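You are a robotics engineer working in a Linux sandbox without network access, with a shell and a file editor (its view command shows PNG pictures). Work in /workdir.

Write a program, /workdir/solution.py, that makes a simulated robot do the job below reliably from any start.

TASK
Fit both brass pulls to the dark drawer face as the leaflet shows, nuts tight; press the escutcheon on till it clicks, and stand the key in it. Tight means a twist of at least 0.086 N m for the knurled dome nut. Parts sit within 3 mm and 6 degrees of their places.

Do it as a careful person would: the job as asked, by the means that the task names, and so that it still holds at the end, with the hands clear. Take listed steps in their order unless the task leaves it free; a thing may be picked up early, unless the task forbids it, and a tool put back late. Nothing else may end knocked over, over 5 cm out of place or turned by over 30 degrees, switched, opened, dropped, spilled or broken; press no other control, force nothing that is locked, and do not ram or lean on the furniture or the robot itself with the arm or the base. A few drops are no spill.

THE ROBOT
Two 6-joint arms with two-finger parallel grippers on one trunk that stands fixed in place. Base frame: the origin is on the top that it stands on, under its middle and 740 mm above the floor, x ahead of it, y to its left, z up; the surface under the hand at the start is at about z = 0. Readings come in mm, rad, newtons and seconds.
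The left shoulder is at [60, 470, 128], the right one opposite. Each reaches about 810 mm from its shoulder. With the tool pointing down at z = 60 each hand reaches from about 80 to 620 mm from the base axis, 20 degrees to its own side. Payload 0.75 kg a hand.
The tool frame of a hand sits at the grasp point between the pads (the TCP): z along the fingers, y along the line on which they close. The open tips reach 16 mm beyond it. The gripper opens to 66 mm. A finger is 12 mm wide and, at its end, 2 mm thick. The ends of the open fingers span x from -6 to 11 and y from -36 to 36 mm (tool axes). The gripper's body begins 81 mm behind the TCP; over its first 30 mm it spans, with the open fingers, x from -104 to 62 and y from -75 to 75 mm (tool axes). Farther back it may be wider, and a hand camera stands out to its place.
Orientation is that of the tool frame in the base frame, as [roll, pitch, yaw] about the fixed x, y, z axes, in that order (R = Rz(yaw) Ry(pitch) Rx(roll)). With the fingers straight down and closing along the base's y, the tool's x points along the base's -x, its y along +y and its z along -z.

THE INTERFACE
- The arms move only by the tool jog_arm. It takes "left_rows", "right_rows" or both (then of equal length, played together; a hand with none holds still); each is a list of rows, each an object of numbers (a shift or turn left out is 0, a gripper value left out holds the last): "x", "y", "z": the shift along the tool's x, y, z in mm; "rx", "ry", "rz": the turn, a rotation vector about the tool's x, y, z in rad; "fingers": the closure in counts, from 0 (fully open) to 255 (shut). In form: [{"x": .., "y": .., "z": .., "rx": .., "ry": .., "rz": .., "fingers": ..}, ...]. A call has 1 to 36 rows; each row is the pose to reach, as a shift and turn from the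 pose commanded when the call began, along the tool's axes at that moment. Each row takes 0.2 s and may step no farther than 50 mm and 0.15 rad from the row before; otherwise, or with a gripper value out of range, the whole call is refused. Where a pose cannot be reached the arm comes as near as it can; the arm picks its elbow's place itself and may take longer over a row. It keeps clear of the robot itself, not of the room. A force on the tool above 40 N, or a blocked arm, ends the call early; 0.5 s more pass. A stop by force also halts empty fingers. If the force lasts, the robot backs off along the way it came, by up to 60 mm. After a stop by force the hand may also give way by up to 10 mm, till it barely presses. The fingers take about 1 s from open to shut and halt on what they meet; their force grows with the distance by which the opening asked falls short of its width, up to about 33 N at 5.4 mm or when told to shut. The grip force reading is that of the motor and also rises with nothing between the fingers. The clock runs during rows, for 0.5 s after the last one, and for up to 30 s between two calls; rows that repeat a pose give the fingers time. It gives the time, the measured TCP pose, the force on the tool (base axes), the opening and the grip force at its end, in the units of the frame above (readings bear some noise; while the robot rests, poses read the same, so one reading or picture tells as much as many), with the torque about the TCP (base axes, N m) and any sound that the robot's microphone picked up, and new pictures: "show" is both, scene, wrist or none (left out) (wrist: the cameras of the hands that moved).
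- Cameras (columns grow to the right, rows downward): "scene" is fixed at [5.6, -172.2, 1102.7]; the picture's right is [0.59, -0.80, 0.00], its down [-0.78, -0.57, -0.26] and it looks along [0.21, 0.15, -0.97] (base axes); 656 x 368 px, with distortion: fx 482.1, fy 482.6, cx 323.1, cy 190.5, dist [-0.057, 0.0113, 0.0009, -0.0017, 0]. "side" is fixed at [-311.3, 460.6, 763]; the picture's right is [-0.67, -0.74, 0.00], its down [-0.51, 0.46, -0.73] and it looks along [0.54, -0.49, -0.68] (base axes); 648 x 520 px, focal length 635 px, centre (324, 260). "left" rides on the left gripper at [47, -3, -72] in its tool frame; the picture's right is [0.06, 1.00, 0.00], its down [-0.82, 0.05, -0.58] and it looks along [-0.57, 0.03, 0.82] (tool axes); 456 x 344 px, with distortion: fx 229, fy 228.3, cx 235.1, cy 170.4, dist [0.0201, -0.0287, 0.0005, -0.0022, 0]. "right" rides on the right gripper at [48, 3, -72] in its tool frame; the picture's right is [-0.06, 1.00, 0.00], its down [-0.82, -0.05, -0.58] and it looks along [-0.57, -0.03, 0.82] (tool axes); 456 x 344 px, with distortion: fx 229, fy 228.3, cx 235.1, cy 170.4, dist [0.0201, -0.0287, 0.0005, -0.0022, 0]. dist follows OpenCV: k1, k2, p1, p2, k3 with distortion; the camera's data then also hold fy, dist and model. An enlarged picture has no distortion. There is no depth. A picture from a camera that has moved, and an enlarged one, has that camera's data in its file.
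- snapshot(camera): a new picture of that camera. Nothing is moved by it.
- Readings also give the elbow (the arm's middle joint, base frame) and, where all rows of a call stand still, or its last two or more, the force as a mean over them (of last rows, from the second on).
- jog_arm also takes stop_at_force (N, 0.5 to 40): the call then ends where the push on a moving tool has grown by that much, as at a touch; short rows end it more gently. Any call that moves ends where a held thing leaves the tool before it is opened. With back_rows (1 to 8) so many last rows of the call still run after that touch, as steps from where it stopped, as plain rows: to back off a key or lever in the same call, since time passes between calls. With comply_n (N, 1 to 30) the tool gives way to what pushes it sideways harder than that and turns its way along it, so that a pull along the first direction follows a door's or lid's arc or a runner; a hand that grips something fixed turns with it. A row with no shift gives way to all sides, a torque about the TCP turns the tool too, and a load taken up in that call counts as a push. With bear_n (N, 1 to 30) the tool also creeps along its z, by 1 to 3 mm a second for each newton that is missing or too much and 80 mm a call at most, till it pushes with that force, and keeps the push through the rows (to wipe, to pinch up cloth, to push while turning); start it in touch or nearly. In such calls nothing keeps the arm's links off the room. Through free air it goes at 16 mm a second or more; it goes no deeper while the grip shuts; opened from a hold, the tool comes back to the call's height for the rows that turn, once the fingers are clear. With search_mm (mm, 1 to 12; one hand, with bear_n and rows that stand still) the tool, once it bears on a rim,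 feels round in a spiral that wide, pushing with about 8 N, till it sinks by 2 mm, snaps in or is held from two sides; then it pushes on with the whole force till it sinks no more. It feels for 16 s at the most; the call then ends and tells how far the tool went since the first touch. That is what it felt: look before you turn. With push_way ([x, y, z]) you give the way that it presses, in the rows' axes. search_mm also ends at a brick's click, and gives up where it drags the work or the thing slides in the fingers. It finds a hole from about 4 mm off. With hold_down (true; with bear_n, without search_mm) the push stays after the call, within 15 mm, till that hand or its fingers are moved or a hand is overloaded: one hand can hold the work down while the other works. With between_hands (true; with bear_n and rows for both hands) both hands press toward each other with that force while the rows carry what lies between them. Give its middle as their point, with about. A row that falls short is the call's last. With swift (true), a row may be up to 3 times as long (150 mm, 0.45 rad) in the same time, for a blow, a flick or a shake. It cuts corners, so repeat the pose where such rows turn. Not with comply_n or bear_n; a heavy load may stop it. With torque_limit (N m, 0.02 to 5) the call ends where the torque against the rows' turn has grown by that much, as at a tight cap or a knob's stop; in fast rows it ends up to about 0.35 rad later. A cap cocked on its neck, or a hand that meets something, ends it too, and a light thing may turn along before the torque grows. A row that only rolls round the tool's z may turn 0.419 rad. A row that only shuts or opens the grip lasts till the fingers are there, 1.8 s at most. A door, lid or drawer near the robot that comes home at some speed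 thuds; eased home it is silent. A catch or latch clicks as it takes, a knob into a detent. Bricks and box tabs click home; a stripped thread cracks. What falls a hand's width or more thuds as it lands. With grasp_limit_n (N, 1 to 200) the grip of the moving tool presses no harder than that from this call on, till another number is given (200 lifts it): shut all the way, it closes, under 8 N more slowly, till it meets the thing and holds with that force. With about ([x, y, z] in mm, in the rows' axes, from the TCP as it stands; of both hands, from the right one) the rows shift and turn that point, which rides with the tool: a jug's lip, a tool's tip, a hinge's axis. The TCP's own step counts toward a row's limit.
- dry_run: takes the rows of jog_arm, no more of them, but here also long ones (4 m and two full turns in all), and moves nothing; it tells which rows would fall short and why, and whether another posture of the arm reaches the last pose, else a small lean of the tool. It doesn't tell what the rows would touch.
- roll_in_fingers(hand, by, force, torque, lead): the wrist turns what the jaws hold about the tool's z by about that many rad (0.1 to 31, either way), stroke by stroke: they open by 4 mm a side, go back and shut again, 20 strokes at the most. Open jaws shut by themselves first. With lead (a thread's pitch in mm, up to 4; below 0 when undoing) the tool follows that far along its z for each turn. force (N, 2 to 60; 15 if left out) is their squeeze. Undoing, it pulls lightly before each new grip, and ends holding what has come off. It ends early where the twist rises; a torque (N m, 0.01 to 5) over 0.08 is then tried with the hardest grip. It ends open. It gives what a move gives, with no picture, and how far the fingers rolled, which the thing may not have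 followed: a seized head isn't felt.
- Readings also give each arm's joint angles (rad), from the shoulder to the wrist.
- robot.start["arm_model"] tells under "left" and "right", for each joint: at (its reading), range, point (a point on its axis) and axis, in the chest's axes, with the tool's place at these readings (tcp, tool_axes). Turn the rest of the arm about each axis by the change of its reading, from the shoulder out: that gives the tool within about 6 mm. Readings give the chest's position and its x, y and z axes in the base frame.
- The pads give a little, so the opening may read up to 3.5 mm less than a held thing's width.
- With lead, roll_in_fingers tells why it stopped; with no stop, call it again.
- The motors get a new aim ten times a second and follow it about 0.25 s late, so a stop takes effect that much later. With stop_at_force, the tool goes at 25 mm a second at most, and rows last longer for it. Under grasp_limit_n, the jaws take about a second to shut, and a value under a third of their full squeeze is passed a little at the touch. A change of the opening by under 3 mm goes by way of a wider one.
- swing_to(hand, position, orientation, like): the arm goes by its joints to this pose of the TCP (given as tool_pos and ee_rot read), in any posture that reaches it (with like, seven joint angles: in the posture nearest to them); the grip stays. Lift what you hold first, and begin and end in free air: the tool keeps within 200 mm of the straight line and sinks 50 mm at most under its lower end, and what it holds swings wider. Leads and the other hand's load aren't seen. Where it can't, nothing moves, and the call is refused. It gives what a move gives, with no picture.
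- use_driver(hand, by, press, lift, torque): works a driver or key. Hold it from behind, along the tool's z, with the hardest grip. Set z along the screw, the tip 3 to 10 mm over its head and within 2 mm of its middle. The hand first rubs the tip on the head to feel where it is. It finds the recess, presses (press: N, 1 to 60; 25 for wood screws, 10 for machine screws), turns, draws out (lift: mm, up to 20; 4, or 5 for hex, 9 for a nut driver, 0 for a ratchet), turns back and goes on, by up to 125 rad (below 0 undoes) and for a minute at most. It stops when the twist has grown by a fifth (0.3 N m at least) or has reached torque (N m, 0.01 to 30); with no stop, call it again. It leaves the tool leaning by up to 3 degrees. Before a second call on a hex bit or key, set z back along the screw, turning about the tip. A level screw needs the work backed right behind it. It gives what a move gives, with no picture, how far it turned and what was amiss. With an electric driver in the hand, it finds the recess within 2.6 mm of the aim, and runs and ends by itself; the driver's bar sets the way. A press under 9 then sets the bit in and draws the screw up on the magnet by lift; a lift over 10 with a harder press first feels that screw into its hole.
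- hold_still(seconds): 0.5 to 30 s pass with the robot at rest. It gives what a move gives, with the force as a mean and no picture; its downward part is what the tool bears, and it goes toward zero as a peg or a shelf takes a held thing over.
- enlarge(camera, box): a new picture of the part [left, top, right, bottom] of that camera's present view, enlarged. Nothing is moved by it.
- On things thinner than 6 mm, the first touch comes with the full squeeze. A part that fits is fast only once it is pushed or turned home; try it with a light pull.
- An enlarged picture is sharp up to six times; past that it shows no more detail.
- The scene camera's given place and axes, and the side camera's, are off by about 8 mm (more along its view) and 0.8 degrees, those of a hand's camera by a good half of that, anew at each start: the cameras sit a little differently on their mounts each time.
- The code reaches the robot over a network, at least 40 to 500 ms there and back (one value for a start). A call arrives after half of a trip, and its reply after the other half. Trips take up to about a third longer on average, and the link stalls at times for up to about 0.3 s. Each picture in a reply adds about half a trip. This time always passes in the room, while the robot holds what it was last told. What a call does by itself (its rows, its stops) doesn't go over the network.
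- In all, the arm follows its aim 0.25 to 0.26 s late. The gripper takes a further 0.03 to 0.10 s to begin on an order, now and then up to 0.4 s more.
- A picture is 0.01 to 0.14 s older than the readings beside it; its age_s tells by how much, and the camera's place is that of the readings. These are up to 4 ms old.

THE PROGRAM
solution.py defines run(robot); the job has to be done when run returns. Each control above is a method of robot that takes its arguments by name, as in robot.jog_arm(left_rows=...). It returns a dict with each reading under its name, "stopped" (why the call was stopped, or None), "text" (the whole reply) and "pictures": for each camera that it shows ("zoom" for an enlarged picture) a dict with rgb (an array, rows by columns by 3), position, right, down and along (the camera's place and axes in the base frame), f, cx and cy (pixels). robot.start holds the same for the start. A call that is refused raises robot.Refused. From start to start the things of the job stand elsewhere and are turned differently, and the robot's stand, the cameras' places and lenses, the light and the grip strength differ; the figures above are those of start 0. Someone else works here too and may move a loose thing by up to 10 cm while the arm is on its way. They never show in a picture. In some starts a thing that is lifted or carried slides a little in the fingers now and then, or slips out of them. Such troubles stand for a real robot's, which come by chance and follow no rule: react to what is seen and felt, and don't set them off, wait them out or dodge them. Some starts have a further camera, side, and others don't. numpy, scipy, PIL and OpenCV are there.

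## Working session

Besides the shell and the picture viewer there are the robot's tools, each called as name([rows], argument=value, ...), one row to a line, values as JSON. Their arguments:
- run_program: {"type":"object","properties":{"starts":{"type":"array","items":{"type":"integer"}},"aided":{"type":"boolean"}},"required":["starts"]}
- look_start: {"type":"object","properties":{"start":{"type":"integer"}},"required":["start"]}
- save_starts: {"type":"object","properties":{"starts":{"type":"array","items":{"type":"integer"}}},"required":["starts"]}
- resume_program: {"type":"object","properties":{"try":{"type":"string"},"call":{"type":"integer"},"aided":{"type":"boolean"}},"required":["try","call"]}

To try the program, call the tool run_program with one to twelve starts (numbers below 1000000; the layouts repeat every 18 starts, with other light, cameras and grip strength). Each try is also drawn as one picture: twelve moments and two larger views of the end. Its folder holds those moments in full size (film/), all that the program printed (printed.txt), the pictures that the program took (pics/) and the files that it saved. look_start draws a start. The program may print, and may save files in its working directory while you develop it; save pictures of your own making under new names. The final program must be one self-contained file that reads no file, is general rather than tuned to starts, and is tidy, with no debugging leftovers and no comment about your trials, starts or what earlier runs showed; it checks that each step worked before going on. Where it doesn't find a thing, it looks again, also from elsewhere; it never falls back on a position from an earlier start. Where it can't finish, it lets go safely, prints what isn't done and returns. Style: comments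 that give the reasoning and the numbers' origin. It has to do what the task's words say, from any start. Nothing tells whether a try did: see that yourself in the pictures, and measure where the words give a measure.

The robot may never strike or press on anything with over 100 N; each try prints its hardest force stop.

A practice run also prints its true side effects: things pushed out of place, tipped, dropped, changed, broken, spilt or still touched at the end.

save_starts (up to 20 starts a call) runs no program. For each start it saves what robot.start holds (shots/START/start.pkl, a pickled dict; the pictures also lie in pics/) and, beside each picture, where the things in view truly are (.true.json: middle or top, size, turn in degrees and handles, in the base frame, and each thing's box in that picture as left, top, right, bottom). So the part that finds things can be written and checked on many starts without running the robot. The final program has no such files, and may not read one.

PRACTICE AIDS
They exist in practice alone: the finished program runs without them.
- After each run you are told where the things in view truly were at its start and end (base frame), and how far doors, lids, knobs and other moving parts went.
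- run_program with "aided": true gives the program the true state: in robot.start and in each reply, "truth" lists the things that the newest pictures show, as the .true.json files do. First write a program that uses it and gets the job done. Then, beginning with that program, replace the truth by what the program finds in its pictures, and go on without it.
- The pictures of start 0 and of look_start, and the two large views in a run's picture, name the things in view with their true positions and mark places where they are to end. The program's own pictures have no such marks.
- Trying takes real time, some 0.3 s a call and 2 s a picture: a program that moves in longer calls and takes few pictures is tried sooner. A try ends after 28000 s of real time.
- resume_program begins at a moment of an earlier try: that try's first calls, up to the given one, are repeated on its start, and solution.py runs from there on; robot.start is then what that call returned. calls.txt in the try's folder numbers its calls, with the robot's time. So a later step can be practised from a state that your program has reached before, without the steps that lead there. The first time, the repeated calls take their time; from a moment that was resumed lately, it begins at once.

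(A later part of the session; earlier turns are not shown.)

```bash
cd /workdir && cat src/40_parts.py src/50_arm.py
```

```text
# ---------------------------------------------------------------- the work
# Sizes in mm, measured in enlarged pictures. The drawer face and the parts share their
# axes when fitted: x along the row of studs, y away from the robot, z up.

FACE_HEIGHT = 36.0
FACE_HALF = np.array([175.0, 52.0])
STUD_HEIGHT = 21.0
STUD = Lathe([(0, 0), (2.4, 0), (2.4, 20.2), (1.7, STUD_HEIGHT), (0, STUD_HEIGHT)])
STUDS = np.array([(x, 4.0, 0.0) for x in (-143, -67, 67, 143)])
KEYHOLE = np.array([0.0, 12.0, 0.0])
PIN_HEIGHT = 5.5
TRAY_HEIGHT, REST_HEIGHT = 9.0, 19.0        # the trays, and the wooden rests on them


class Kind:
    """A sort of part: its shape, and the attitudes that it may be found lying in."""

    def __init__(self, name, shape, attitudes):
        self.name, self.shape, self.attitudes = name, shape, attitudes
        self.round = isinstance(shape, Lathe)
        self.middle = (shape.cloud.min(0) + shape.cloud.max(0)) / 2
        self.size = 2 * np.linalg.norm(shape.cloud - self.middle, axis=1).max()


def turned_round(count, attitude=np.eye(3)):
    return [turn(UP * 2 * np.pi * n / count) @ attitude for n in range(count)]


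ON_SIDE, ON_HEAD = turn(X_AXIS * np.pi / 2), turn(X_AXIS * np.pi)

# Origin: on the underside, between the holes.
PLATE = Kind("backplate", Sheet(mirrored([
    (0, 28), (7, 25), (11, 19.6), (13, 19), (14.5, 19.5), (20.5, 23), (22, 23.2), (23, 22.3),
    (26.3, 16.5), (28, 14.8), (35, 13.2), (37, 13.2), (47, 17.4), (48.5, 17.1), (49.3, 15.8),
    (47, 6), (52, 1), (52.2, 0), (52, -1), (46, -6), (46.7, -12.6), (46.2, -14), (45, -14.6),
    (36, -13), (31, -19), (29.7, -19.6), (28.5, -19.3), (20, -15), (14.8, -20.7),
    (13.5, -21.3), (6, -19), (0, -24)]), [ring(38, 0, 3), ring(-38, 0, 3)], 2.0), turned_round(36))

# Origin: on the underside, in the round of the keyhole.
ESCUTCHEON = Kind("escutcheon", Sheet(mirrored([
    (0, 24), (3.3, 22), (5.3, 16.8), (6.3, 16.3), (7.3, 16.7), (9.7, 19.2), (10.5, 19.2),
    (11.2, 18.6), (12.7, 13), (16.3, 11.3), (17.7, 11.3), (22.6, 14.7), (23.6, 14.3), (22.5, 5),
    (25, 0), (22, -5), (22.2, -11.6), (21.4, -12.3), (17.1, -10.8), (14.7, -15.9), (13.8, -16.3),
    (9.6, -12.6), (7, -17.4), (6.1, -17.8), (2.8, -15.8), (0, -20)]),
    [ring(16, 0, 1.7), ring(-16, 0, 1.7), ring(0, 0, 3.3), rectangle(-1.7, 1.7, -10.6, 0)], 1.6),
    turned_round(48))

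# Origin: between the pivot ends, on the wire's axis. Half of it, as (x, y, radius):
HALF_BAIL = [(31.5, 0, 2), (25, 0, 2), (22.2, -1.2, 2), (21, -4, 2), (21, -9, 2), (22.5, -12, 2),
             (29.5, -18.5, 2), (31.5, -21.5, 2), (32, -24.5, 2), (31.3, -27.5, 2), (28, -33.5, 2),
             (25, -36.7, 2), (21, -38, 2), (14.5, -38, 2), (12.5, -38, 2.8), (11, -38, 2.6),
             (6, -38, 3.6), (4, -38, 4), (0, -38, 4)]
BAIL = Kind("bail", Wire(*([(side * x, y, 0, r) for x, y, r in HALF_BAIL] for side in (-1, 1))),
            turned_round(36))

# Origin: in the middle of the underside. The collar stands on its narrow neck.
COLLAR = Kind("collar", Lathe([(0, 0), (4, 0), (4, 5.3), (9, 5.3), (9, 11.7), (8.2, 12.5), (0, 12.5)]),
              [np.eye(3), ON_HEAD] + turned_round(8, ON_SIDE))
NUT = Kind("nut", Lathe([(0, 0), (7.3, 0), (7.3, 6.3), (6.8, 7.3), (5.9, 11), (4.2, 12.8),
                         (1.8, 13.7), (0, 14)]), [np.eye(3)] + turned_round(8, ON_SIDE))

# Origin: at the shank's foot. The oval bow and the bit lie in the y-z plane.
BOW_MIDDLE = 49.0
KEY = Kind("key", Wire([(0, 11 * np.sin(a), BOW_MIDDLE + 8.4 * np.cos(a), 2.05)
                        for a in np.linspace(0, 2 * np.pi, 41)],
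                       [(0, 0, BOW_MIDDLE - 8.4, 2.2), (0, 0, 2.2, 2.2)]), turned_round(12))


# ---------------------------------------------------------------- fitting parts to pictures

def shifted(kind, pose, x):
    """The pose shifted by x[:3] and turned by x[3:] about the part's middle, in its own axes."""
    return pose @ Pose(turn(x[3:]), x[:3] + kind.middle) @ Pose(p=-kind.middle)


def fit_edges(kind, pose, sights, spread, scales):
    """The pose at which the part's outline falls on the edges, given as (view, rays)."""
    def misfit(x):
        moved = shifted(kind, pose, x)
        return np.concatenate([miss_of(kind.shape, moved, view.camera, rays) for view, rays in sights])
    return shifted(kind, pose, robust_fit(misfit, np.zeros(6), spread, scales)[0])


def edges_near(kind, pose, view, within, most=150):
    """(view, rays) for the brass edges that pass near the part's outline."""
    rays = view.local_rays(view.brass_edges)
    offset = view.camera.inverse()(pose(kind.middle))
    rays = rays[np.linalg.norm(np.cross(rays, offset), axis=1) < kind.size / 2 + within]
    return view, thinned(rays[np.abs(miss_of(kind.shape, pose, view.camera, rays)) < within], most)


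def misses_round(kind, pose, view, count=90):
    """A grid of pixels in plain view round the part, and how far their rays miss it."""
    corners = view.pixels(pose(kind.shape.cloud))
    low, high = corners.min(0), corners.max(0)
    low, high = low - 0.12 * (high - low).max(), high + 0.12 * (high - low).max()
    pixels = np.stack(np.meshgrid(*np.linspace(low, high, count).T), -1).reshape(-1, 2)
    pixels = pixels[view.sample(view.hidden, pixels)[1]]
    return pixels, miss_of(kind.shape, pose, view.camera, view.local_rays(pixels))


def agreement(kind, pose, views):
    """How well the part at that pose explains the pictures: 1 if it is all brass just
    inside its outline and none just outside, 0 if there is no telling the two apart."""
    scores = []
    for view in views:
        pixels, miss = misses_round(kind, pose, view)
        brass = view.sample(view.brass, pixels)[0]
        inside, outside = (miss < -0.2) & (miss > -1.6), (miss > 0.3) & (miss < 1.7)
        if min(inside.sum(), outside.sum()) > 20:
            scores.append(brass[inside].mean() - brass[outside].mean())
    return float(np.mean(scores)) if scores else 0.0


# ---------------------------------------------------------------- the arm

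# Link lengths from the robot's arm model; the upper arm is cranked by CRANK rad.
UPPER_ARM, FOREARM, HAND, CRANK = 305.9, 300.0, 199.8, 0.1959
# The model's joint ranges less 0.05 rad for offsets and lag, with the elbow up
# and the wrist bent downward. Joints are counted alike on both arms.
LOWEST = np.array([-3.0, -1.76, 0.33, -3.0, 0.15, -3.0])
HIGHEST = np.array([3.0, 1.17, 3.05, 3.0, 2.15, 3.0])
TIPS = 16.0             # the fingertips' z in the tool frame
WIDEST = 66.0


def forward(q):
    """The tool's pose as seen from the shoulder."""
    plane = turn(UP * q[0])
    upper, fore = q[1] + CRANK, q[1] + q[2]
    wrist = plane @ (UPPER_ARM * np.sin(upper) + FOREARM * np.sin(fore), 0,
                     UPPER_ARM * np.cos(upper) + FOREARM * np.cos(fore))
    axes = plane @ turn(Y_AXIS * fore) @ turn(UP * q[3]) @ turn(Y_AXIS * q[4]) @ turn(UP * q[5])
    return Pose(axes, wrist + HAND * axes[:, 2])


def backward(pose):
    """The joints for such a pose; if it is too far, the arm points at it, all but straight."""
    wrist = pose.p - HAND * pose.R[:, 2]
    bend = np.arccos(np.clip((wrist @ wrist - UPPER_ARM ** 2 - FOREARM ** 2)
                             / (2 * UPPER_ARM * FOREARM), -1, np.cos(0.13)))
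    upper = (np.arctan2(length(wrist[:2]), wrist[2])
             - np.arctan2(FOREARM * np.sin(bend), UPPER_ARM + FOREARM * np.cos(bend)))
    waist = np.arctan2(wrist[1], wrist[0])
    rest = (turn(UP * waist) @ turn(Y_AXIS * (upper + bend))).T @ pose.R
    return np.array([waist, upper - CRANK, bend + CRANK, np.arctan2(rest[1, 2], rest[0, 2]),
                     np.arccos(np.clip(rest[2, 2], -1, 1)), np.arctan2(rest[2, 1], -rest[2, 0])])


def lag(q, way):
    """By how much the soft joints rest beyond their command, when last moved that way.

    Weight makes shoulder and elbow sag, and friction holds every joint back; the
    figures are in rad, fitted to where the arm comes to rest in many postures."""
    shoulder = 0.016 * np.sin(q[1] + CRANK) + 0.010 * np.sin(q[1] + q[2])
    return (np.array([0, shoulder, 0.011 * np.sin(q[1] + q[2]), 0, 0, 0])
            - way * np.array([0.0045, 0.0025 + 0.56 * abs(shoulder), 0.009, 0.002, 0.002, 0.006]))


def given_camera(picture):
    return Pose(orthonormal(np.c_[picture["right"], picture["down"], picture["along"]]), picture["position"])


def finger_rim(gap, side, height=30.0):
    """A finger's outline as the hand's camera sees it, in the tool frame.

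    It runs down the inner far edge, along the 10 mm tip and up the outer near
    edge; the slopes were fitted to enlarged pictures of the fingers."""
    y = gap / 2
    return np.array([(-1.8 - 0.355 * height, y + 0.096 * height, TIPS - height),
                     (-1.8, y, TIPS), (8.2, y, TIPS), (8.2, y + 1.5, TIPS),
                     (8.2 + 0.187 * height, y + 1.5 + 0.47 * height, TIPS - height)]) * (1, side, 1)


class Arm:
    """One arm: where it truly is, and how to get it to a pose in spite of its soft joints."""

    def __init__(self, robot, name):
        self.robot, self.name = robot, name
        start = robot.start
        self.shoulder = np.add(start["chest position"], start["arm_model"][name]["point"][1])
        self.side = np.sign(self.shoulder[1])
        self.offsets = np.zeros(6)          # true joint angles less those read
        self.rise = 0.0                     # true height of the shoulder less that given
        self.learned = np.zeros((2, 6))     # further lag, moving backward and forward
        self.bias = np.zeros(3)             # of the position reading, against the pictures' data
        self.balance = np.ones(3)           # gains that undo the camera's colour cast
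        self.heard = ""                     # the sounds since they were last cleared
        self.load = np.zeros((0, 3))        # points of what it holds, in the tool frame
        self.read(start)
        self.aim = self.q - lag(self.q, 0)  # the joints' command
        # Where the readings put the camera on the hand (the place is their mean over
        # many turns of the wrist), and where it truly sits.
        picture = start["pictures"][name]
        self.given_mount = Pose(self.tool.R.T @ given_camera(picture).R, (47.5, -2.85 * self.side, -71.7))
        self.mount = self.given_mount
        self.whole = View(picture, None)    # for its lens

    # -- where it is

    def read(self, reply):
        """The pose reads finer than the joints do, so the joints are taken from it."""
        self.reply = reply
        axes = Rotation.from_euler("xyz", reply[self.name + "_ee_rot"]).as_matrix()
        self.q = backward(Pose(axes, reply[self.name + "_tool_pos"] + self.bias - self.shoulder))
        self.gap = reply[self.name + "_finger_gap"]
        self.heard += " ".join(line for line in reply["text"].splitlines() if line.startswith("heard"))

    def tool_at(self, q):
        return forward(q + self.offsets).moved(self.shoulder + UP * self.rise)

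    @property
    def tool(self):
        return self.tool_at(self.q)

    def solve(self, pose):
        q = backward(pose.moved(-self.shoulder - UP * self.rise)) - self.offsets
        q[5] = wrap(q[5])
        return q

    def reaches(self, pose):
        q = self.solve(pose)
        return bool(np.all((q > LOWEST) & (q < HIGHEST)))

    # -- what it sees

    def look(self, point=None, size=0.0):
        """A picture from the hand; given a point, enlarged to about size mm round it."""
        if point is None:
            picture = self.robot.snapshot(camera=self.name)["pictures"][self.name]
        else:
            local = self.tool.inverse()(point)
            half = self.whole.lens[0, 0] * size / length(local - self.mount.p) / 2
            half = np.clip(half / self.whole.size[1], 1 / 12, 1 / 2) * self.whole.size
            centre = np.clip(self.whole.pixels(local, self.mount), half, self.whole.size - half)
            box = np.r_[centre - half, centre + half].tolist()
            picture = self.robot.enlarge(camera=self.name, box=box)["pictures"]["zoom"]
        # The picture's own data are later and steadier than the last reading.
        tool = given_camera(picture) @ self.given_mount.inverse()
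        self.bias += 0.25 * np.clip(tool.p - self.reply[self.name + "_tool_pos"] - self.bias, -1, 1)
        self.q = backward(tool.moved(-self.shoulder))
        view = View(picture, self.tool @ self.mount, self.q, self.balance)
        self.hide_fingers(view, self.gap)
        return view

    def hide_fingers(self, view, gap):
        """Marks the pixels behind the fingers and their carriages."""
        mask = np.zeros(view.hidden.shape, np.uint8)
        for side in (-1, 1):
            rim = np.r_[finger_rim(gap, side, 75)[:-1], finger_rim(gap, side, 46)[-1:]]
            rim = np.r_[rim, rim[[-1, 0]] + (0, 90 * side, 0)]
            rim = np.concatenate([np.linspace(a, b, 8) for a, b in zip(rim, np.roll(rim, -1, 0))])
            cv2.fillPoly(mask, [np.int32(np.rint(view.pixels(rim, self.mount)))], 1)
        view.hidden = grown(mask, 1 + view.zoom)

    # -- how it moves

    def jog(self, rows, aim, **options):
        """Plays rows that end at the joint command aim."""
        self.read(self.robot.jog_arm(**{self.name + "_rows": rows}, **options))
        self.aim = aim
        if self.reply["stopped"]:
            self.aim = self.q           # a stop makes the measured pose the command
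            raise Trouble(f"the {self.name} arm stopped: {self.reply['stopped']}")

    def send(self, aims, **fingers):
        """Plays joint commands as rows, which count from the pose commanded before."""
        while len(aims):
            back, rows = forward(self.aim).inverse(), []
            for aim in aims[:36]:
                step = back @ forward(aim)
                rows.append(dict(zip(("x", "y", "z", "rx", "ry", "rz"),
                                     np.r_[step.p, turn_of(step.R)].tolist()), **fingers))
                if length(turn_of(step.R)) > 2.9:       # beyond half a turn the vector flips
                    break
            self.jog(rows, aims[len(rows) - 1])
            aims = aims[len(rows):]

    def roll(self, angle, step=0.4, **options):
        """Turns the last joint alone; positive is clockwise with the fingers down."""
        rows = [{"rz": float(a)} for a in np.linspace(0, angle, int(np.ceil(abs(angle) / step)) + 1)[1:]]
        self.jog(rows + rows[-1:], self.aim + angle * np.eye(6)[5], **options)

    def aim_for(self, q, way):
        """The command that brings the joints to q, each moving its way (-1, 0 or 1)."""
        return q - lag(q, way) - ((1 - way) * self.learned[0] + (1 + way) * self.learned[1]) / 2

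    def follow(self, path, rest=2, learn=False):
        """Moves through joint angles; a joint that need not move is left unloaded.

        The arm needs about a second to come to rest, so rest rows repeat the end.
        With learn, what it then still lacks is added to later commands."""
        aims, before = [self.aim], self.q
        for q in path:
            way = np.sign(q - before) * (np.abs(q - before) > 0.0004)
            aim = self.aim_for(q, way)
            step = forward(aims[-1]).inverse() @ forward(aim)
            # A row may go 50 mm and 0.15 rad.
            parts = int(max(length(step.p) / 46, length(turn_of(step.R)) / 0.14,
                            np.abs(aim - aims[-1]).max() / 0.2)) + 1
            aims.extend(np.linspace(aims[-1], aim, parts + 1)[1:])
            before = q
        self.send(aims[1:] + aims[-1:] * rest)
        if learn:
            self.learned += 0.6 * np.clip(self.q - before, -0.008, 0.008) * (way == [[-1], [1]])
            self.learned = np.clip(self.learned, -0.015, 0.015)

    def line(self, start, pose, step=36.0):
        """Joint angles from joints start to the pose, eased at both ends.

        The tool keeps evenly to its height and to its distance from the shoulder, so
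        it neither dips on the way nor cuts in close to the arm's own foot."""
        end = np.clip(self.solve(pose), LOWEST, HIGHEST)
        ends = [self.tool_at(q).p - self.shoulder for q in (start, end)]
        first, last = (np.array([length(p[:2]), np.arctan2(p[1], p[0]), p[2]]) for p in ends)
        turns = np.abs(end - start)
        count = max(length(ends[1] - ends[0]) / step,
                    (turns[0] + turns[3:].max()) / 0.13 if turns[3:].max() > 0.3 else 0)
        speeds = np.minimum(np.arange(1, int(count) + 2 + (count > 1)), 2.0)
        speeds = np.minimum(speeds, speeds[::-1])
        path = []
        for part in np.cumsum(speeds) / speeds.sum():
            # Turning as the joints would keeps the wrist's roll within its range.
            even = start + (end - start) * part
            radius, heading, height = first + (last - first) * part
            place = self.shoulder + (radius * np.cos(heading), radius * np.sin(heading), height)
            q = self.solve(Pose(self.tool_at(even).R, place))
            path.append(np.clip(even + wrap(q - even), LOWEST, HIGHEST))
        return path

    def path_through(self, poses, step=36.0):
        path = [self.q]
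        for pose in poses:
            path += self.line(path[-1], pose, step)
        return path[1:]

    def move(self, *poses, step=36.0, rest=2):
        self.follow(self.path_through(poses, step), rest)

    def anchor(self):
        """Makes the command known exactly, by giving one afresh. Only in free air."""
        self.aim = self.aim_for(self.q, np.zeros(6))
        pose = forward(self.aim).moved(self.shoulder)
        self.read(self.robot.swing_to(
            hand=self.name, like=list(self.reply[self.name + "_joint angles"]), position=pose.p.tolist(),
            orientation=Rotation.from_matrix(pose.R).as_euler("xyz").tolist()))

    def levers(self, q, point):
        """How a point that rides with the tool moves with each of the three big joints."""
        here = self.tool_at(q)(point)
        return np.array([(self.tool_at(q + 1e-4 * e)(point) - here) / 1e-4 for e in np.eye(6)[:3]]).T

    def pinned(self, pose, point, slack=0.012):
        """Joints that put a point (tool axes) where the pose has it.

        The wrist joints stick and then jump by 0.008 rad, or 1.6 mm at the fingers.
        Those that are nearly right stay as they are and the big joints make up for them."""
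        q = self.solve(pose)
        q[3:] = np.where(np.abs(q - self.q)[3:] < slack, self.q[3:], q[3:])
        for _ in range(2):
            q[:3] += np.linalg.solve(self.levers(q, point), pose(point) - self.tool_at(q)(point))
        return q

    def settle(self, pose, point, above, within=0.4, tries=9):
        """Holds a point above where the pose has it, so that the shoulder alone, in
        lowering it, takes it there. Gives the mm by which it would still miss."""
        for attempt in range(tries + 1):
            goal = self.pinned(pose, point)
            levers = self.levers(goal, point)
            down = levers[:, 1] / -levers[2, 1]
            error = self.tool(point) - pose(point)
            miss = error + down * error[2]
            turned = np.abs(goal - self.q)[3:].max() > 0
            if attempt == tries or (length(miss) < within and abs(error[2] - above) < 1.5 and not turned):
                return length(miss)
            goal[1] += above / levers[2, 1]
            # Waist and elbow move in steps too: one that is good enough is left alone.
            sideways = levers[:2] + np.outer(down[:2], levers[2])
            good = np.abs(goal - self.q)[:3] * np.linalg.norm(sideways, axis=0) < 0.7 * within
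            good[1] = abs(error[2] - above) < 1 and good[2]
            goal[:3] = np.where(good & ~turned, self.q[:3], goal[:3])
            self.follow([goal], rest=3, learn=True)

    def sink(self, depth, point):
        """Lowers a point by the shoulder alone. What it meets holds it back at little force."""
        goal = self.q.copy()
        goal[1] -= depth / self.levers(goal, point)[2, 1]
        self.follow(np.linspace(self.q, goal, 2 + int(abs(depth) / 3))[1:])

    def grip(self, gap):
        """Opens or shuts the fingers to about that gap; the counts are from trials in air."""
        counts = np.interp(gap, (0, 9.9, 21.9, 34.8, 50.7, WIDEST), (255, 215, 170, 120, 60, 0))
        self.send([self.aim] * 2, fingers=int(counts))
```

```bash
cd /workdir && cat src/55_room.py src/60_calibration.py src/65_finding.py
```

```text
# ---------------------------------------------------------------- the room

def hand_points():
    """The gripper's body as the interface gives it, and its camera, in the tool frame."""
    xs, ys = np.linspace(-104, 62, 5), np.linspace(-75, 75, 5)
    return np.array([(x, y, -81) for x in xs for y in ys]
                    + [(x, y, -135) for x in xs[::2] for y in ys[::2]]
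                    + [(64, y, -60) for y in (-21, 21)])


def finger_points(gap, heights=(0, 6, 12, 20, 30, 45, 65)):
    """Points on both fingers, with a millimetre to spare at the edges (see finger_rim)."""
    return np.array([(x, side * y, TIPS - h) for h in heights for side in (-1, 1)
                     for x in np.linspace(-2.8 - 0.355 * h, 9.2 + 0.187 * h, 3)
                     for y in (gap / 2, gap / 2 + 2 + 0.47 * h)])


HAND_POINTS = hand_points()
TALL = 2000.0


class Room:
    """What stands on the bench, as heights on a grid, and the ways round it.

    There are two maps: close, true to size, for the fingers at work; and wide, with
    everything 22 mm broader, for the rest of the arm and for travelling."""

    CELL, LOW = 2.5, np.array([-300.0, -900.0])

    def __init__(self, arms):
        self.x, self.y = np.mgrid[self.LOW[0]:850:self.CELL, self.LOW[1]:900:self.CELL]
        self.cells = np.stack([self.x, self.y, 0 * self.x], -1)
        # The camera mast at the origin and the arms' feet, with 12 mm more for the mast.
        self.robot = np.maximum(self.disc((0, 0), 37, TALL), self.disc((0, 0), 50, 80))
        for arm in arms:
            self.robot = np.max([self.robot, self.disc(arm.shoulder, 102, 30),
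                                 self.disc(arm.shoulder, 70, 170)], axis=0)
        self.close = self.robot
        self.wide = self.spread(self.robot, 22)

    def disc(self, centre, radius, height):
        return height * (np.hypot(self.x - centre[0], self.y - centre[1]) < radius)

    def spread(self, heights, by):
        size = 2 * round(by / self.CELL) + 1
        return cv2.dilate(np.float32(heights), cv2.getStructuringElement(cv2.MORPH_ELLIPSE, (size, size)))

    def at(self, grid, points):
        index = np.rint((np.asarray(points)[..., :2] - self.LOW) / self.CELL).astype(int)
        index = np.clip(index, 0, np.array(grid.shape) - 1)
        return grid[index[..., 0], index[..., 1]]

    def chart(self, views, face):
        """Maps the bench from the survey's pictures."""
        counts = np.zeros((4,) + self.x.shape)
        for view in views:
            paper = view.grey & (view.light > 0.7 * np.percentile(view.light, 80))
            layers = np.stack([np.ones_like(paper), view.bench, paper, view.warm > 0.17], -1)
            values, plain = view.sample(layers, view.pixels(self.cells))
            counts += np.moveaxis(values, -1, 0) * plain
        seen, bench, paper, wood = counts
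        x, y = np.moveaxis(face.inverse()(self.cells)[..., :2], -1, 0)
        # The bench stands in a corner: walls run along its right end and its back.
        walls = (x > 690 - 10) | (y > 430 - 10)
        self.bare = closed(bench > 0, 11) & ~walls & (self.robot == 0) & (self.x > -30) & (x > -670)
        board = (np.abs(x) < FACE_HALF[0] + 1) & (np.abs(y) < FACE_HALF[1] + 1)
        clamps = (np.abs(np.abs(x) - 130) < 22) & (np.abs(y) < 79)
        self.bare &= ~board & ~clamps
        self.leaflet = self.slope((bench == 0) & (paper > 0.4 * seen) & (y > 60) & ~walls)
        self.fixed = np.max([self.robot, TALL * walls, FACE_HEIGHT * (board | clamps), self.leaflet]
                            + [self.disc(face(stud), 10, FACE_HEIGHT + 29) for stud in STUDS], axis=0)
        # Trays with their rests, and the things lying at the back, stay under 28 mm.
        self.low = np.maximum(28.0 * ((bench == 0) & (seen > 0) & ~self.bare & (self.x > 100)),
                              self.spread(self.leaflet, 15))

    def slope(self, paper):
        """The leaflet's heights: from its front edge it leans back at 54 degrees, up to 265 mm."""
        found = patches(opened(closed(paper, 9), 7), 2000)
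        if not found:
            raise Trouble("the leaflet is not in view, so the way round it is unknown")
        mask = np.zeros(paper.shape, np.uint8)
        cv2.fillConvexPoly(mask, cv2.convexHull(np.int32(max(found, key=len))), 1)
        mask = grown(mask, 2)
        behind = np.cumsum(np.maximum.accumulate(mask, axis=0), axis=0) * self.CELL
        return np.minimum(behind * 1.38, 275) * (behind < 260)

    def furnish(self, loose):
        """Makes both maps; loose lists the (place, radius, height) of movable things."""
        close, wide = self.fixed, self.low
        free = self.bare
        for place, radius, height in loose:
            disc = self.disc(place, radius, height)
            wide, free = np.maximum(wide, disc), free & (disc == 0)
            if height > 45:
                close = np.maximum(close, disc)
        self.close, self.wide = close, self.spread(np.maximum(close, wide), 22)
        self.space = cv2.distanceTransform(free.astype(np.uint8), cv2.DIST_L2, 5) * self.CELL

    # -- how much room there is, in mm of height

    def over(self, grid, points):
        return float(np.min(points[:, 2] - self.at(grid, points)))

    def arm_margin(self, arm, q):
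        """For the hand's body, the forearm and the top of the upper arm (each 100 mm thick)."""
        tool = arm.tool_at(q)
        plane = turn(UP * q[0])
        knuckle = arm.shoulder + plane @ (300 * np.sin(q[1]), 0, 300 * np.cos(q[1]))
        axis = np.linspace(knuckle, tool.p - HAND * tool.R[:, 2], 7)
        rim = np.c_[ring(0, 0, 30, 4), np.full(4, -50)] @ plane.T
        return self.over(self.wide, np.r_[tool(HAND_POINTS), (axis[:, None] + rim).reshape(-1, 3)])

    def travel_margin(self, arm, q):
        points = arm.tool_at(q)(np.r_[finger_points(arm.gap, (0, 30, 65)), arm.load])
        return min(self.arm_margin(arm, q), self.over(self.wide, points))

    def fingers_fit(self, tool, gaps):
        """Whether the fingers keep off the fixed things, on the way down and as they shut."""
        points = tool(np.concatenate([finger_points(gap) for gap in gaps]))
        heights = self.at(self.close, points)
        return bool(np.all((heights == 0) | (points[:, 2] > heights - 2)))

    def in_sight(self, eye, points):
        steps = np.linspace(points, np.broadcast_to(eye, np.shape(points)), 60)[1:]
        return np.all(steps[..., 2] > self.at(self.close, steps), axis=0)

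    # -- getting about

    def perch(self, arm, pose):
        """The pose raised as little as will put it in free air."""
        for height in range(0, 120, 12):
            if self.travel_margin(arm, np.clip(arm.solve(pose.raised(height)), LOWEST, HIGHEST)) > 18:
                return pose.raised(height)
        return pose.raised(40)

    def go(self, arm, pose, rest=2):
        """Takes the arm to a pose: straight up into free air, across, and straight down."""
        start, end = self.perch(arm, arm.tool), self.perch(arm, pose)
        first, last = (np.clip(arm.solve(p), LOWEST, HIGHEST) for p in (start, end))
        wanted = min(18, self.travel_margin(arm, first), self.travel_margin(arm, last)) - 3
        routes = [[]] + [[aloft(arm, start, height, radii), aloft(arm, end, height, radii)]
                         for height in (125, 175, 235) for radii in ((0, 900), (320, 500), (320, 380))]
        best = (-np.inf, [])
        for route in routes:
            path = [first]
            for point in route + [end]:
                path += arm.line(path[-1], point)
            best = max(best, (min(self.travel_margin(arm, q) for q in path), route), key=lambda b: b[0])
            if best[0] >= wanted:
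                break
        if best[0] < min(wanted, 3):
            raise Trouble(f"there is no clear way for the {arm.name} arm")
        poses, before = [], arm.tool
        for point in [start] + best[1] + [end, pose]:
            if length(point.p - before.p) + 100 * length(turn_of(point.R @ before.R.T)) > 0.5:
                poses.append(point)
            before = point
        arm.move(*(poses or [pose]), rest=rest)


def aloft(arm, pose, height, radii):
    """The pose at no less than that height, and within the given distances of the shoulder."""
    out = (pose.p - arm.shoulder)[:2]
    place = arm.shoulder[:2] + unit(out) * np.clip(length(out), *radii)
    return Pose(pose.R, (*place, max(pose.p[2], height)))


def hand_axes(yaw, tilt):
    """Fingers down, tipped toward the camera's side by tilt, then turned about the upright."""
    return turn(UP * yaw) @ turn(Y_AXIS * tilt) @ DOWN


def fanned(arm, heading, radius, height, tilt):
    """A pose in the arm's own plane; degrees, with the heading counted toward the other arm."""
    yaw = -arm.side * np.radians(heading)
    place = arm.shoulder[:2] + radius * np.array([np.cos(yaw), np.sin(yaw)])
    return Pose(hand_axes(yaw, np.radians(tilt)), (*place, height))


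def sighting_pose(arm, point, yaw, tilt, distance):
    """The tool's pose that shows a point just beyond the fingertips, 15 degrees off their line."""
    axes = hand_axes(yaw, tilt)
    return Pose(axes, point - axes @ (arm.mount.p + distance * np.array([-0.257, 0, 0.966])))


# ---------------------------------------------------------------- calibration
# The hand truly lies several degrees from where it is read, because each joint's zero
# and the camera's mount are a little off. Those errors stay the same during the job, so
# they are fitted once: the mount to the fingers' outline, the rest to the drawer face.

def finger_edges(views):
    """Outline of the open fingers. They are all that stays dark in every picture."""
    light = np.max([view.light for view in views], axis=0)
    bare = copy.copy(views[0])
    bare.hidden = np.zeros_like(bare.hidden)
    dark = opened(light < 0.52 * np.median(light[:100]), 3)
    return bare.outline(dark, image=light)


def finger_misfit(arm, edges, mount):
    """Pixels by which the edges near the tips miss the fingers' known outline."""
    right = edges[:, 0] > arm.whole.lens[0, 2]
    rims = [arm.whole.pixels(finger_rim(WIDEST, side), mount) for side in (-1, 1)]
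    return np.where(right, line_distance(edges, rims[1]), line_distance(edges, rims[0]))


def fit_mount(arm, views):
    """Sets the camera's mount from the fingers alone; gives the edges that it used."""
    edges = finger_edges(views)
    tips = arm.whole.pixels([(3, -WIDEST / 2, TIPS), (3, WIDEST / 2, TIPS)], arm.mount)
    edges = edges[np.linalg.norm(edges[:, None] - tips, axis=2).min(1) < 55]
    if len(edges) < 100:
        raise Trouble(f"the {arm.name} camera does not show its fingers")
    x, _ = robust_fit(lambda x: finger_misfit(arm, edges, arm.mount.moved(x[:3], x[3:])),
                      np.zeros(6), [6] * 3 + [0.012] * 3, [20, 12, 8, 5, 3, 2, 1, 1, 0.5, 0.5])
    arm.mount = arm.mount.moved(x[:3], x[3:])
    for view in views:
        view.camera = arm.tool_at(view.joints) @ arm.mount
        arm.hide_fingers(view, WIDEST)
    return edges


def balance_colours(arm, views):
    """Sets the camera's colour gains so that the bench, the bluest thing on it, always reads alike."""
    grid = np.stack(np.meshgrid(np.arange(-20, 700, 10.0), np.arange(-550, 551, 10.0), [0.0]), -1)
    colours = np.concatenate([rgb[plain] for rgb, plain in
                              (view.sample(view.rgb, view.pixels(grid)) for view in views)])
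    colours = colours[colours.mean(1) > 70]
    colours = colours / colours[:, 1:2]
    blue = colours[:, 2] - colours[:, 0]
    arm.balance = (0.91, 1, 1.1) / np.median(colours[blue > np.median(blue)], axis=0)
    for view in views:
        view.sort_colours(arm.balance)


def face_patch(view):
    """The drawer face's pixels. Its drawings on the leaflet are far smaller."""
    mask = np.zeros(view.red.shape, np.uint8)
    for patch in patches(opened(view.red & ~view.hidden, 3), 900):
        ground = view.ground(patch, FACE_HEIGHT)
        depth = (ground - view.camera.p) @ view.camera.R[:, 2]
        area = np.sum(depth ** 3) / view.lens[0, 0] ** 2 / (view.camera.p[2] - FACE_HEIGHT)
        if area > 7000 and np.median(ground[:, 0]) < 450:
            cv2.fillConvexPoly(mask, cv2.convexHull(np.int32(patch)), 1)
    return mask > 0


def rough_face(views):
    """The drawer face's pose to within a few centimetres."""
    points = [view.ground(np.argwhere(face_patch(view))[::20, ::-1], FACE_HEIGHT) for view in views]
    if sum(map(len, points)) < 200:
        raise Trouble("the drawer face is not in view")
    cells = np.unique(np.concatenate(points)[:, :2] // 8, axis=0) * 8 + 4
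    along = np.linalg.eigh(np.cov(cells.T))[1][:, 1]
    along *= -np.sign(along[1])
    return level(*cells.mean(0), FACE_HEIGHT, np.arctan2(along[1], along[0]))


def face_edges(view, face, reach):
    """Pixels on those top edges of the face that stand out against what lies below."""
    corners = rectangle(-FACE_HALF[0], FACE_HALF[0], -FACE_HALF[1], FACE_HALF[1])
    eye, found = face.inverse()(view.camera.p)[:2], []
    for a, b in zip(corners, np.roll(corners, -1, 0)):
        outward = unit((b[1] - a[1], a[0] - b[0]))
        if (eye - a) @ outward > -5:
            continue
        flat = np.linspace(a, b, int(length(b - a) / 4))[1:-1]
        here, ahead = (view.pixels(face(np.c_[p, np.zeros(len(p))])) for p in (flat, flat + unit(b - a)))
        normals = unit(ahead - here)[:, ::-1] * (-1, 1)
        inner, plain = view.sample(view.red, here - (reach + 2) * normals)
        points, good = view.sharpen(here[inner & plain], normals[inner & plain], reach)
        found.append(points[good])
    return np.concatenate(found) if found else np.zeros((0, 2))


def face_miss(face, camera, rays):
    seen = face.inverse() @ camera
    beyond = np.abs(np.concatenate(crossing(seen.p, rays @ seen.R.T, [0.0]), axis=1)) - FACE_HALF
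    return beyond.max(1)


def calibrate(arms, views, fingers, face, rounds):
    """Fits joint offsets, mounts and the face's pose to the arms' views; gives the pose.

    rounds lists how far, in pixels, edges are sought from where they are expected;
    with None the face's whole coloured patch is used."""
    spread = np.r_[[30, 30, 0.1, 4], ([0.03] * 3 + [0.06, 0.03, 0.03] + [3] * 3 + [0.012] * 3) * 2]
    mounts = [arm.mount for arm in arms]
    x = np.r_[face.p[:2], face.yaw, arms[0].rise, *(np.r_[arm.offsets, np.zeros(6)] for arm in arms)]
    centre = np.r_[x[:3], np.zeros(25)]

    def apply(x):
        for n, arm in enumerate(arms):
            own = x[4 + 12 * n:16 + 12 * n]
            arm.rise, arm.offsets, arm.mount = x[3], own[:6], mounts[n].moved(own[6:9], own[9:])
        return level(x[0], x[1], FACE_HEIGHT, x[2])

    def sights(view, face, reach):
        """(rays, stud or None for the face's edge) for what a view shows."""
        if reach is None:
            return [(view.local_rays(thinned(view.outline(face_patch(view), 1), 60)), None)] * (view.zoom < 1.2)
        found = [(view.local_rays(face_edges(view, face, round(reach * view.zoom))), None)]
        for stud in (face.moved(face.R @ at) for at in STUDS):
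            if length(stud.p - view.camera.p) < 300:
                rays = view.local_rays(view.brass_edges)
                found.append((thinned(rays[np.abs(miss_of(STUD, stud, view.camera, rays)) < reach / 2], 40), stud))
        return [(rays, stud and face.inverse()(stud.p)) for rays, stud in found]

    def arm_misfit(n, face):
        arm, misses = arms[n], []
        for view, seen in zip(views[arm], shown[n]):
            camera = arm.tool_at(view.joints) @ arm.mount
            for rays, stud in seen:
                miss = (face_miss(face, camera, rays) if stud is None
                        else miss_of(STUD, Pose(p=face(stud)), camera, rays))
                # As an angle, in pixels, so that far views count for less.
                misses.append(miss * 229 * np.abs(rays @ camera.R[2]) / (camera.p[2] - FACE_HEIGHT))
        return np.concatenate(misses + [finger_misfit(arm, fingers[arm], arm.mount)])

    def misfit(x):
        face = apply(x)
        keys = [x[:4].tobytes() + x[4 + 12 * n:16 + 12 * n].tobytes() for n in range(2)]
        for n, key in enumerate(keys):
            if (n, key) not in known:
                known[n, key] = arm_misfit(n, face)
        return np.concatenate([known[n, key] for n, key in enumerate(keys)])

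    for reach in rounds:
        known = {}
        shown = [[[s for s in sights(view, face, reach) if len(s[0])] for view in views[arm]] for arm in arms]
        scales = [20, 12, 8, 5, 3, 2] if reach is None else [reach / 2, reach / 4, reach / 8]
        x, misses = robust_fit(misfit, x, spread, scales, centre)
        face = apply(x)
        for arm in arms:
            for view in views[arm]:
                view.camera = arm.tool_at(view.joints) @ arm.mount
    return face, float(np.median(np.abs(misses)))


# ---------------------------------------------------------------- finding parts

def meeting_point(origins, rays):
    """The point nearest to all the rays."""
    across = [np.eye(3) - np.outer(ray, ray) for ray in rays]
    return np.linalg.solve(sum(across), sum(a @ o for a, o in zip(across, origins)))


def brass_patch(view, point, within):
    """The pixels of the brass patch that comes nearest to a point, if near enough."""
    scale = view.lens[0, 0] / length(point - view.camera.p)         # pixels per mm
    found = patches(closed(view.brass & ~view.hidden, 3 + int(scale)), 40 * scale ** 2)
    gaps = [length(patch.mean(0) - view.pixels(point)) / scale for patch in found]
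    return found[np.argmin(gaps)] if found and min(gaps) < within else None


def identify(views, point, kinds):
    """What lies near a point, from pictures taken side by side: (agreement, kind, pose)."""
    found = [brass_patch(view, point, 30) for view in views]
    if any(patch is None for patch in found):
        return 0.0, None, None
    middle = meeting_point([view.camera.p for view in views],
                           [view.rays([patch.mean(0)])[0] for view, patch in zip(views, found)])
    middle[2] = np.clip(middle[2], 2, 45)
    sights, extents = [], []
    for view, patch in zip(views, found):
        mask = np.zeros(view.hidden.shape, bool)
        mask[patch[:, 1], patch[:, 0]] = True
        near = view.sample(grown(mask, 3), view.brass_edges)[0]
        sights.append((view, view.local_rays(thinned(view.brass_edges[near], 120))))
        extents.append(cv2.minEnclosingCircle(np.float32(view.ground(thinned(patch, 800), middle[2])[:, :2])))
    middle[:2] = np.mean([centre for centre, _ in extents], axis=0)
    size = 2 * max(radius for _, radius in extents)
    results = []
    for kind in kinds:
        if not 0.7 < size / kind.size < 1.35:
            continue
        poses = [Pose(axes, middle - axes @ kind.middle) for axes in kind.attitudes]
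        costs = [np.mean(np.minimum(np.abs(miss_of(kind.shape, pose, sights[0][0].camera, sights[0][1])), 4))
                 for pose in poses]
        for n in np.argsort(costs)[:5]:
            spread = [5, 5, 5, 0.25, 0.25, 1e-3 if kind.round else 0.25]
            pose = fit_edges(kind, poses[n], sights, spread, [3, 2, 1, 1, 0.5, 0.5, 0.3, 0.2])
            results.append((agreement(kind, pose, views), kind, pose))
    return max(results, key=lambda result: result[0], default=(0.0, None, None))
```

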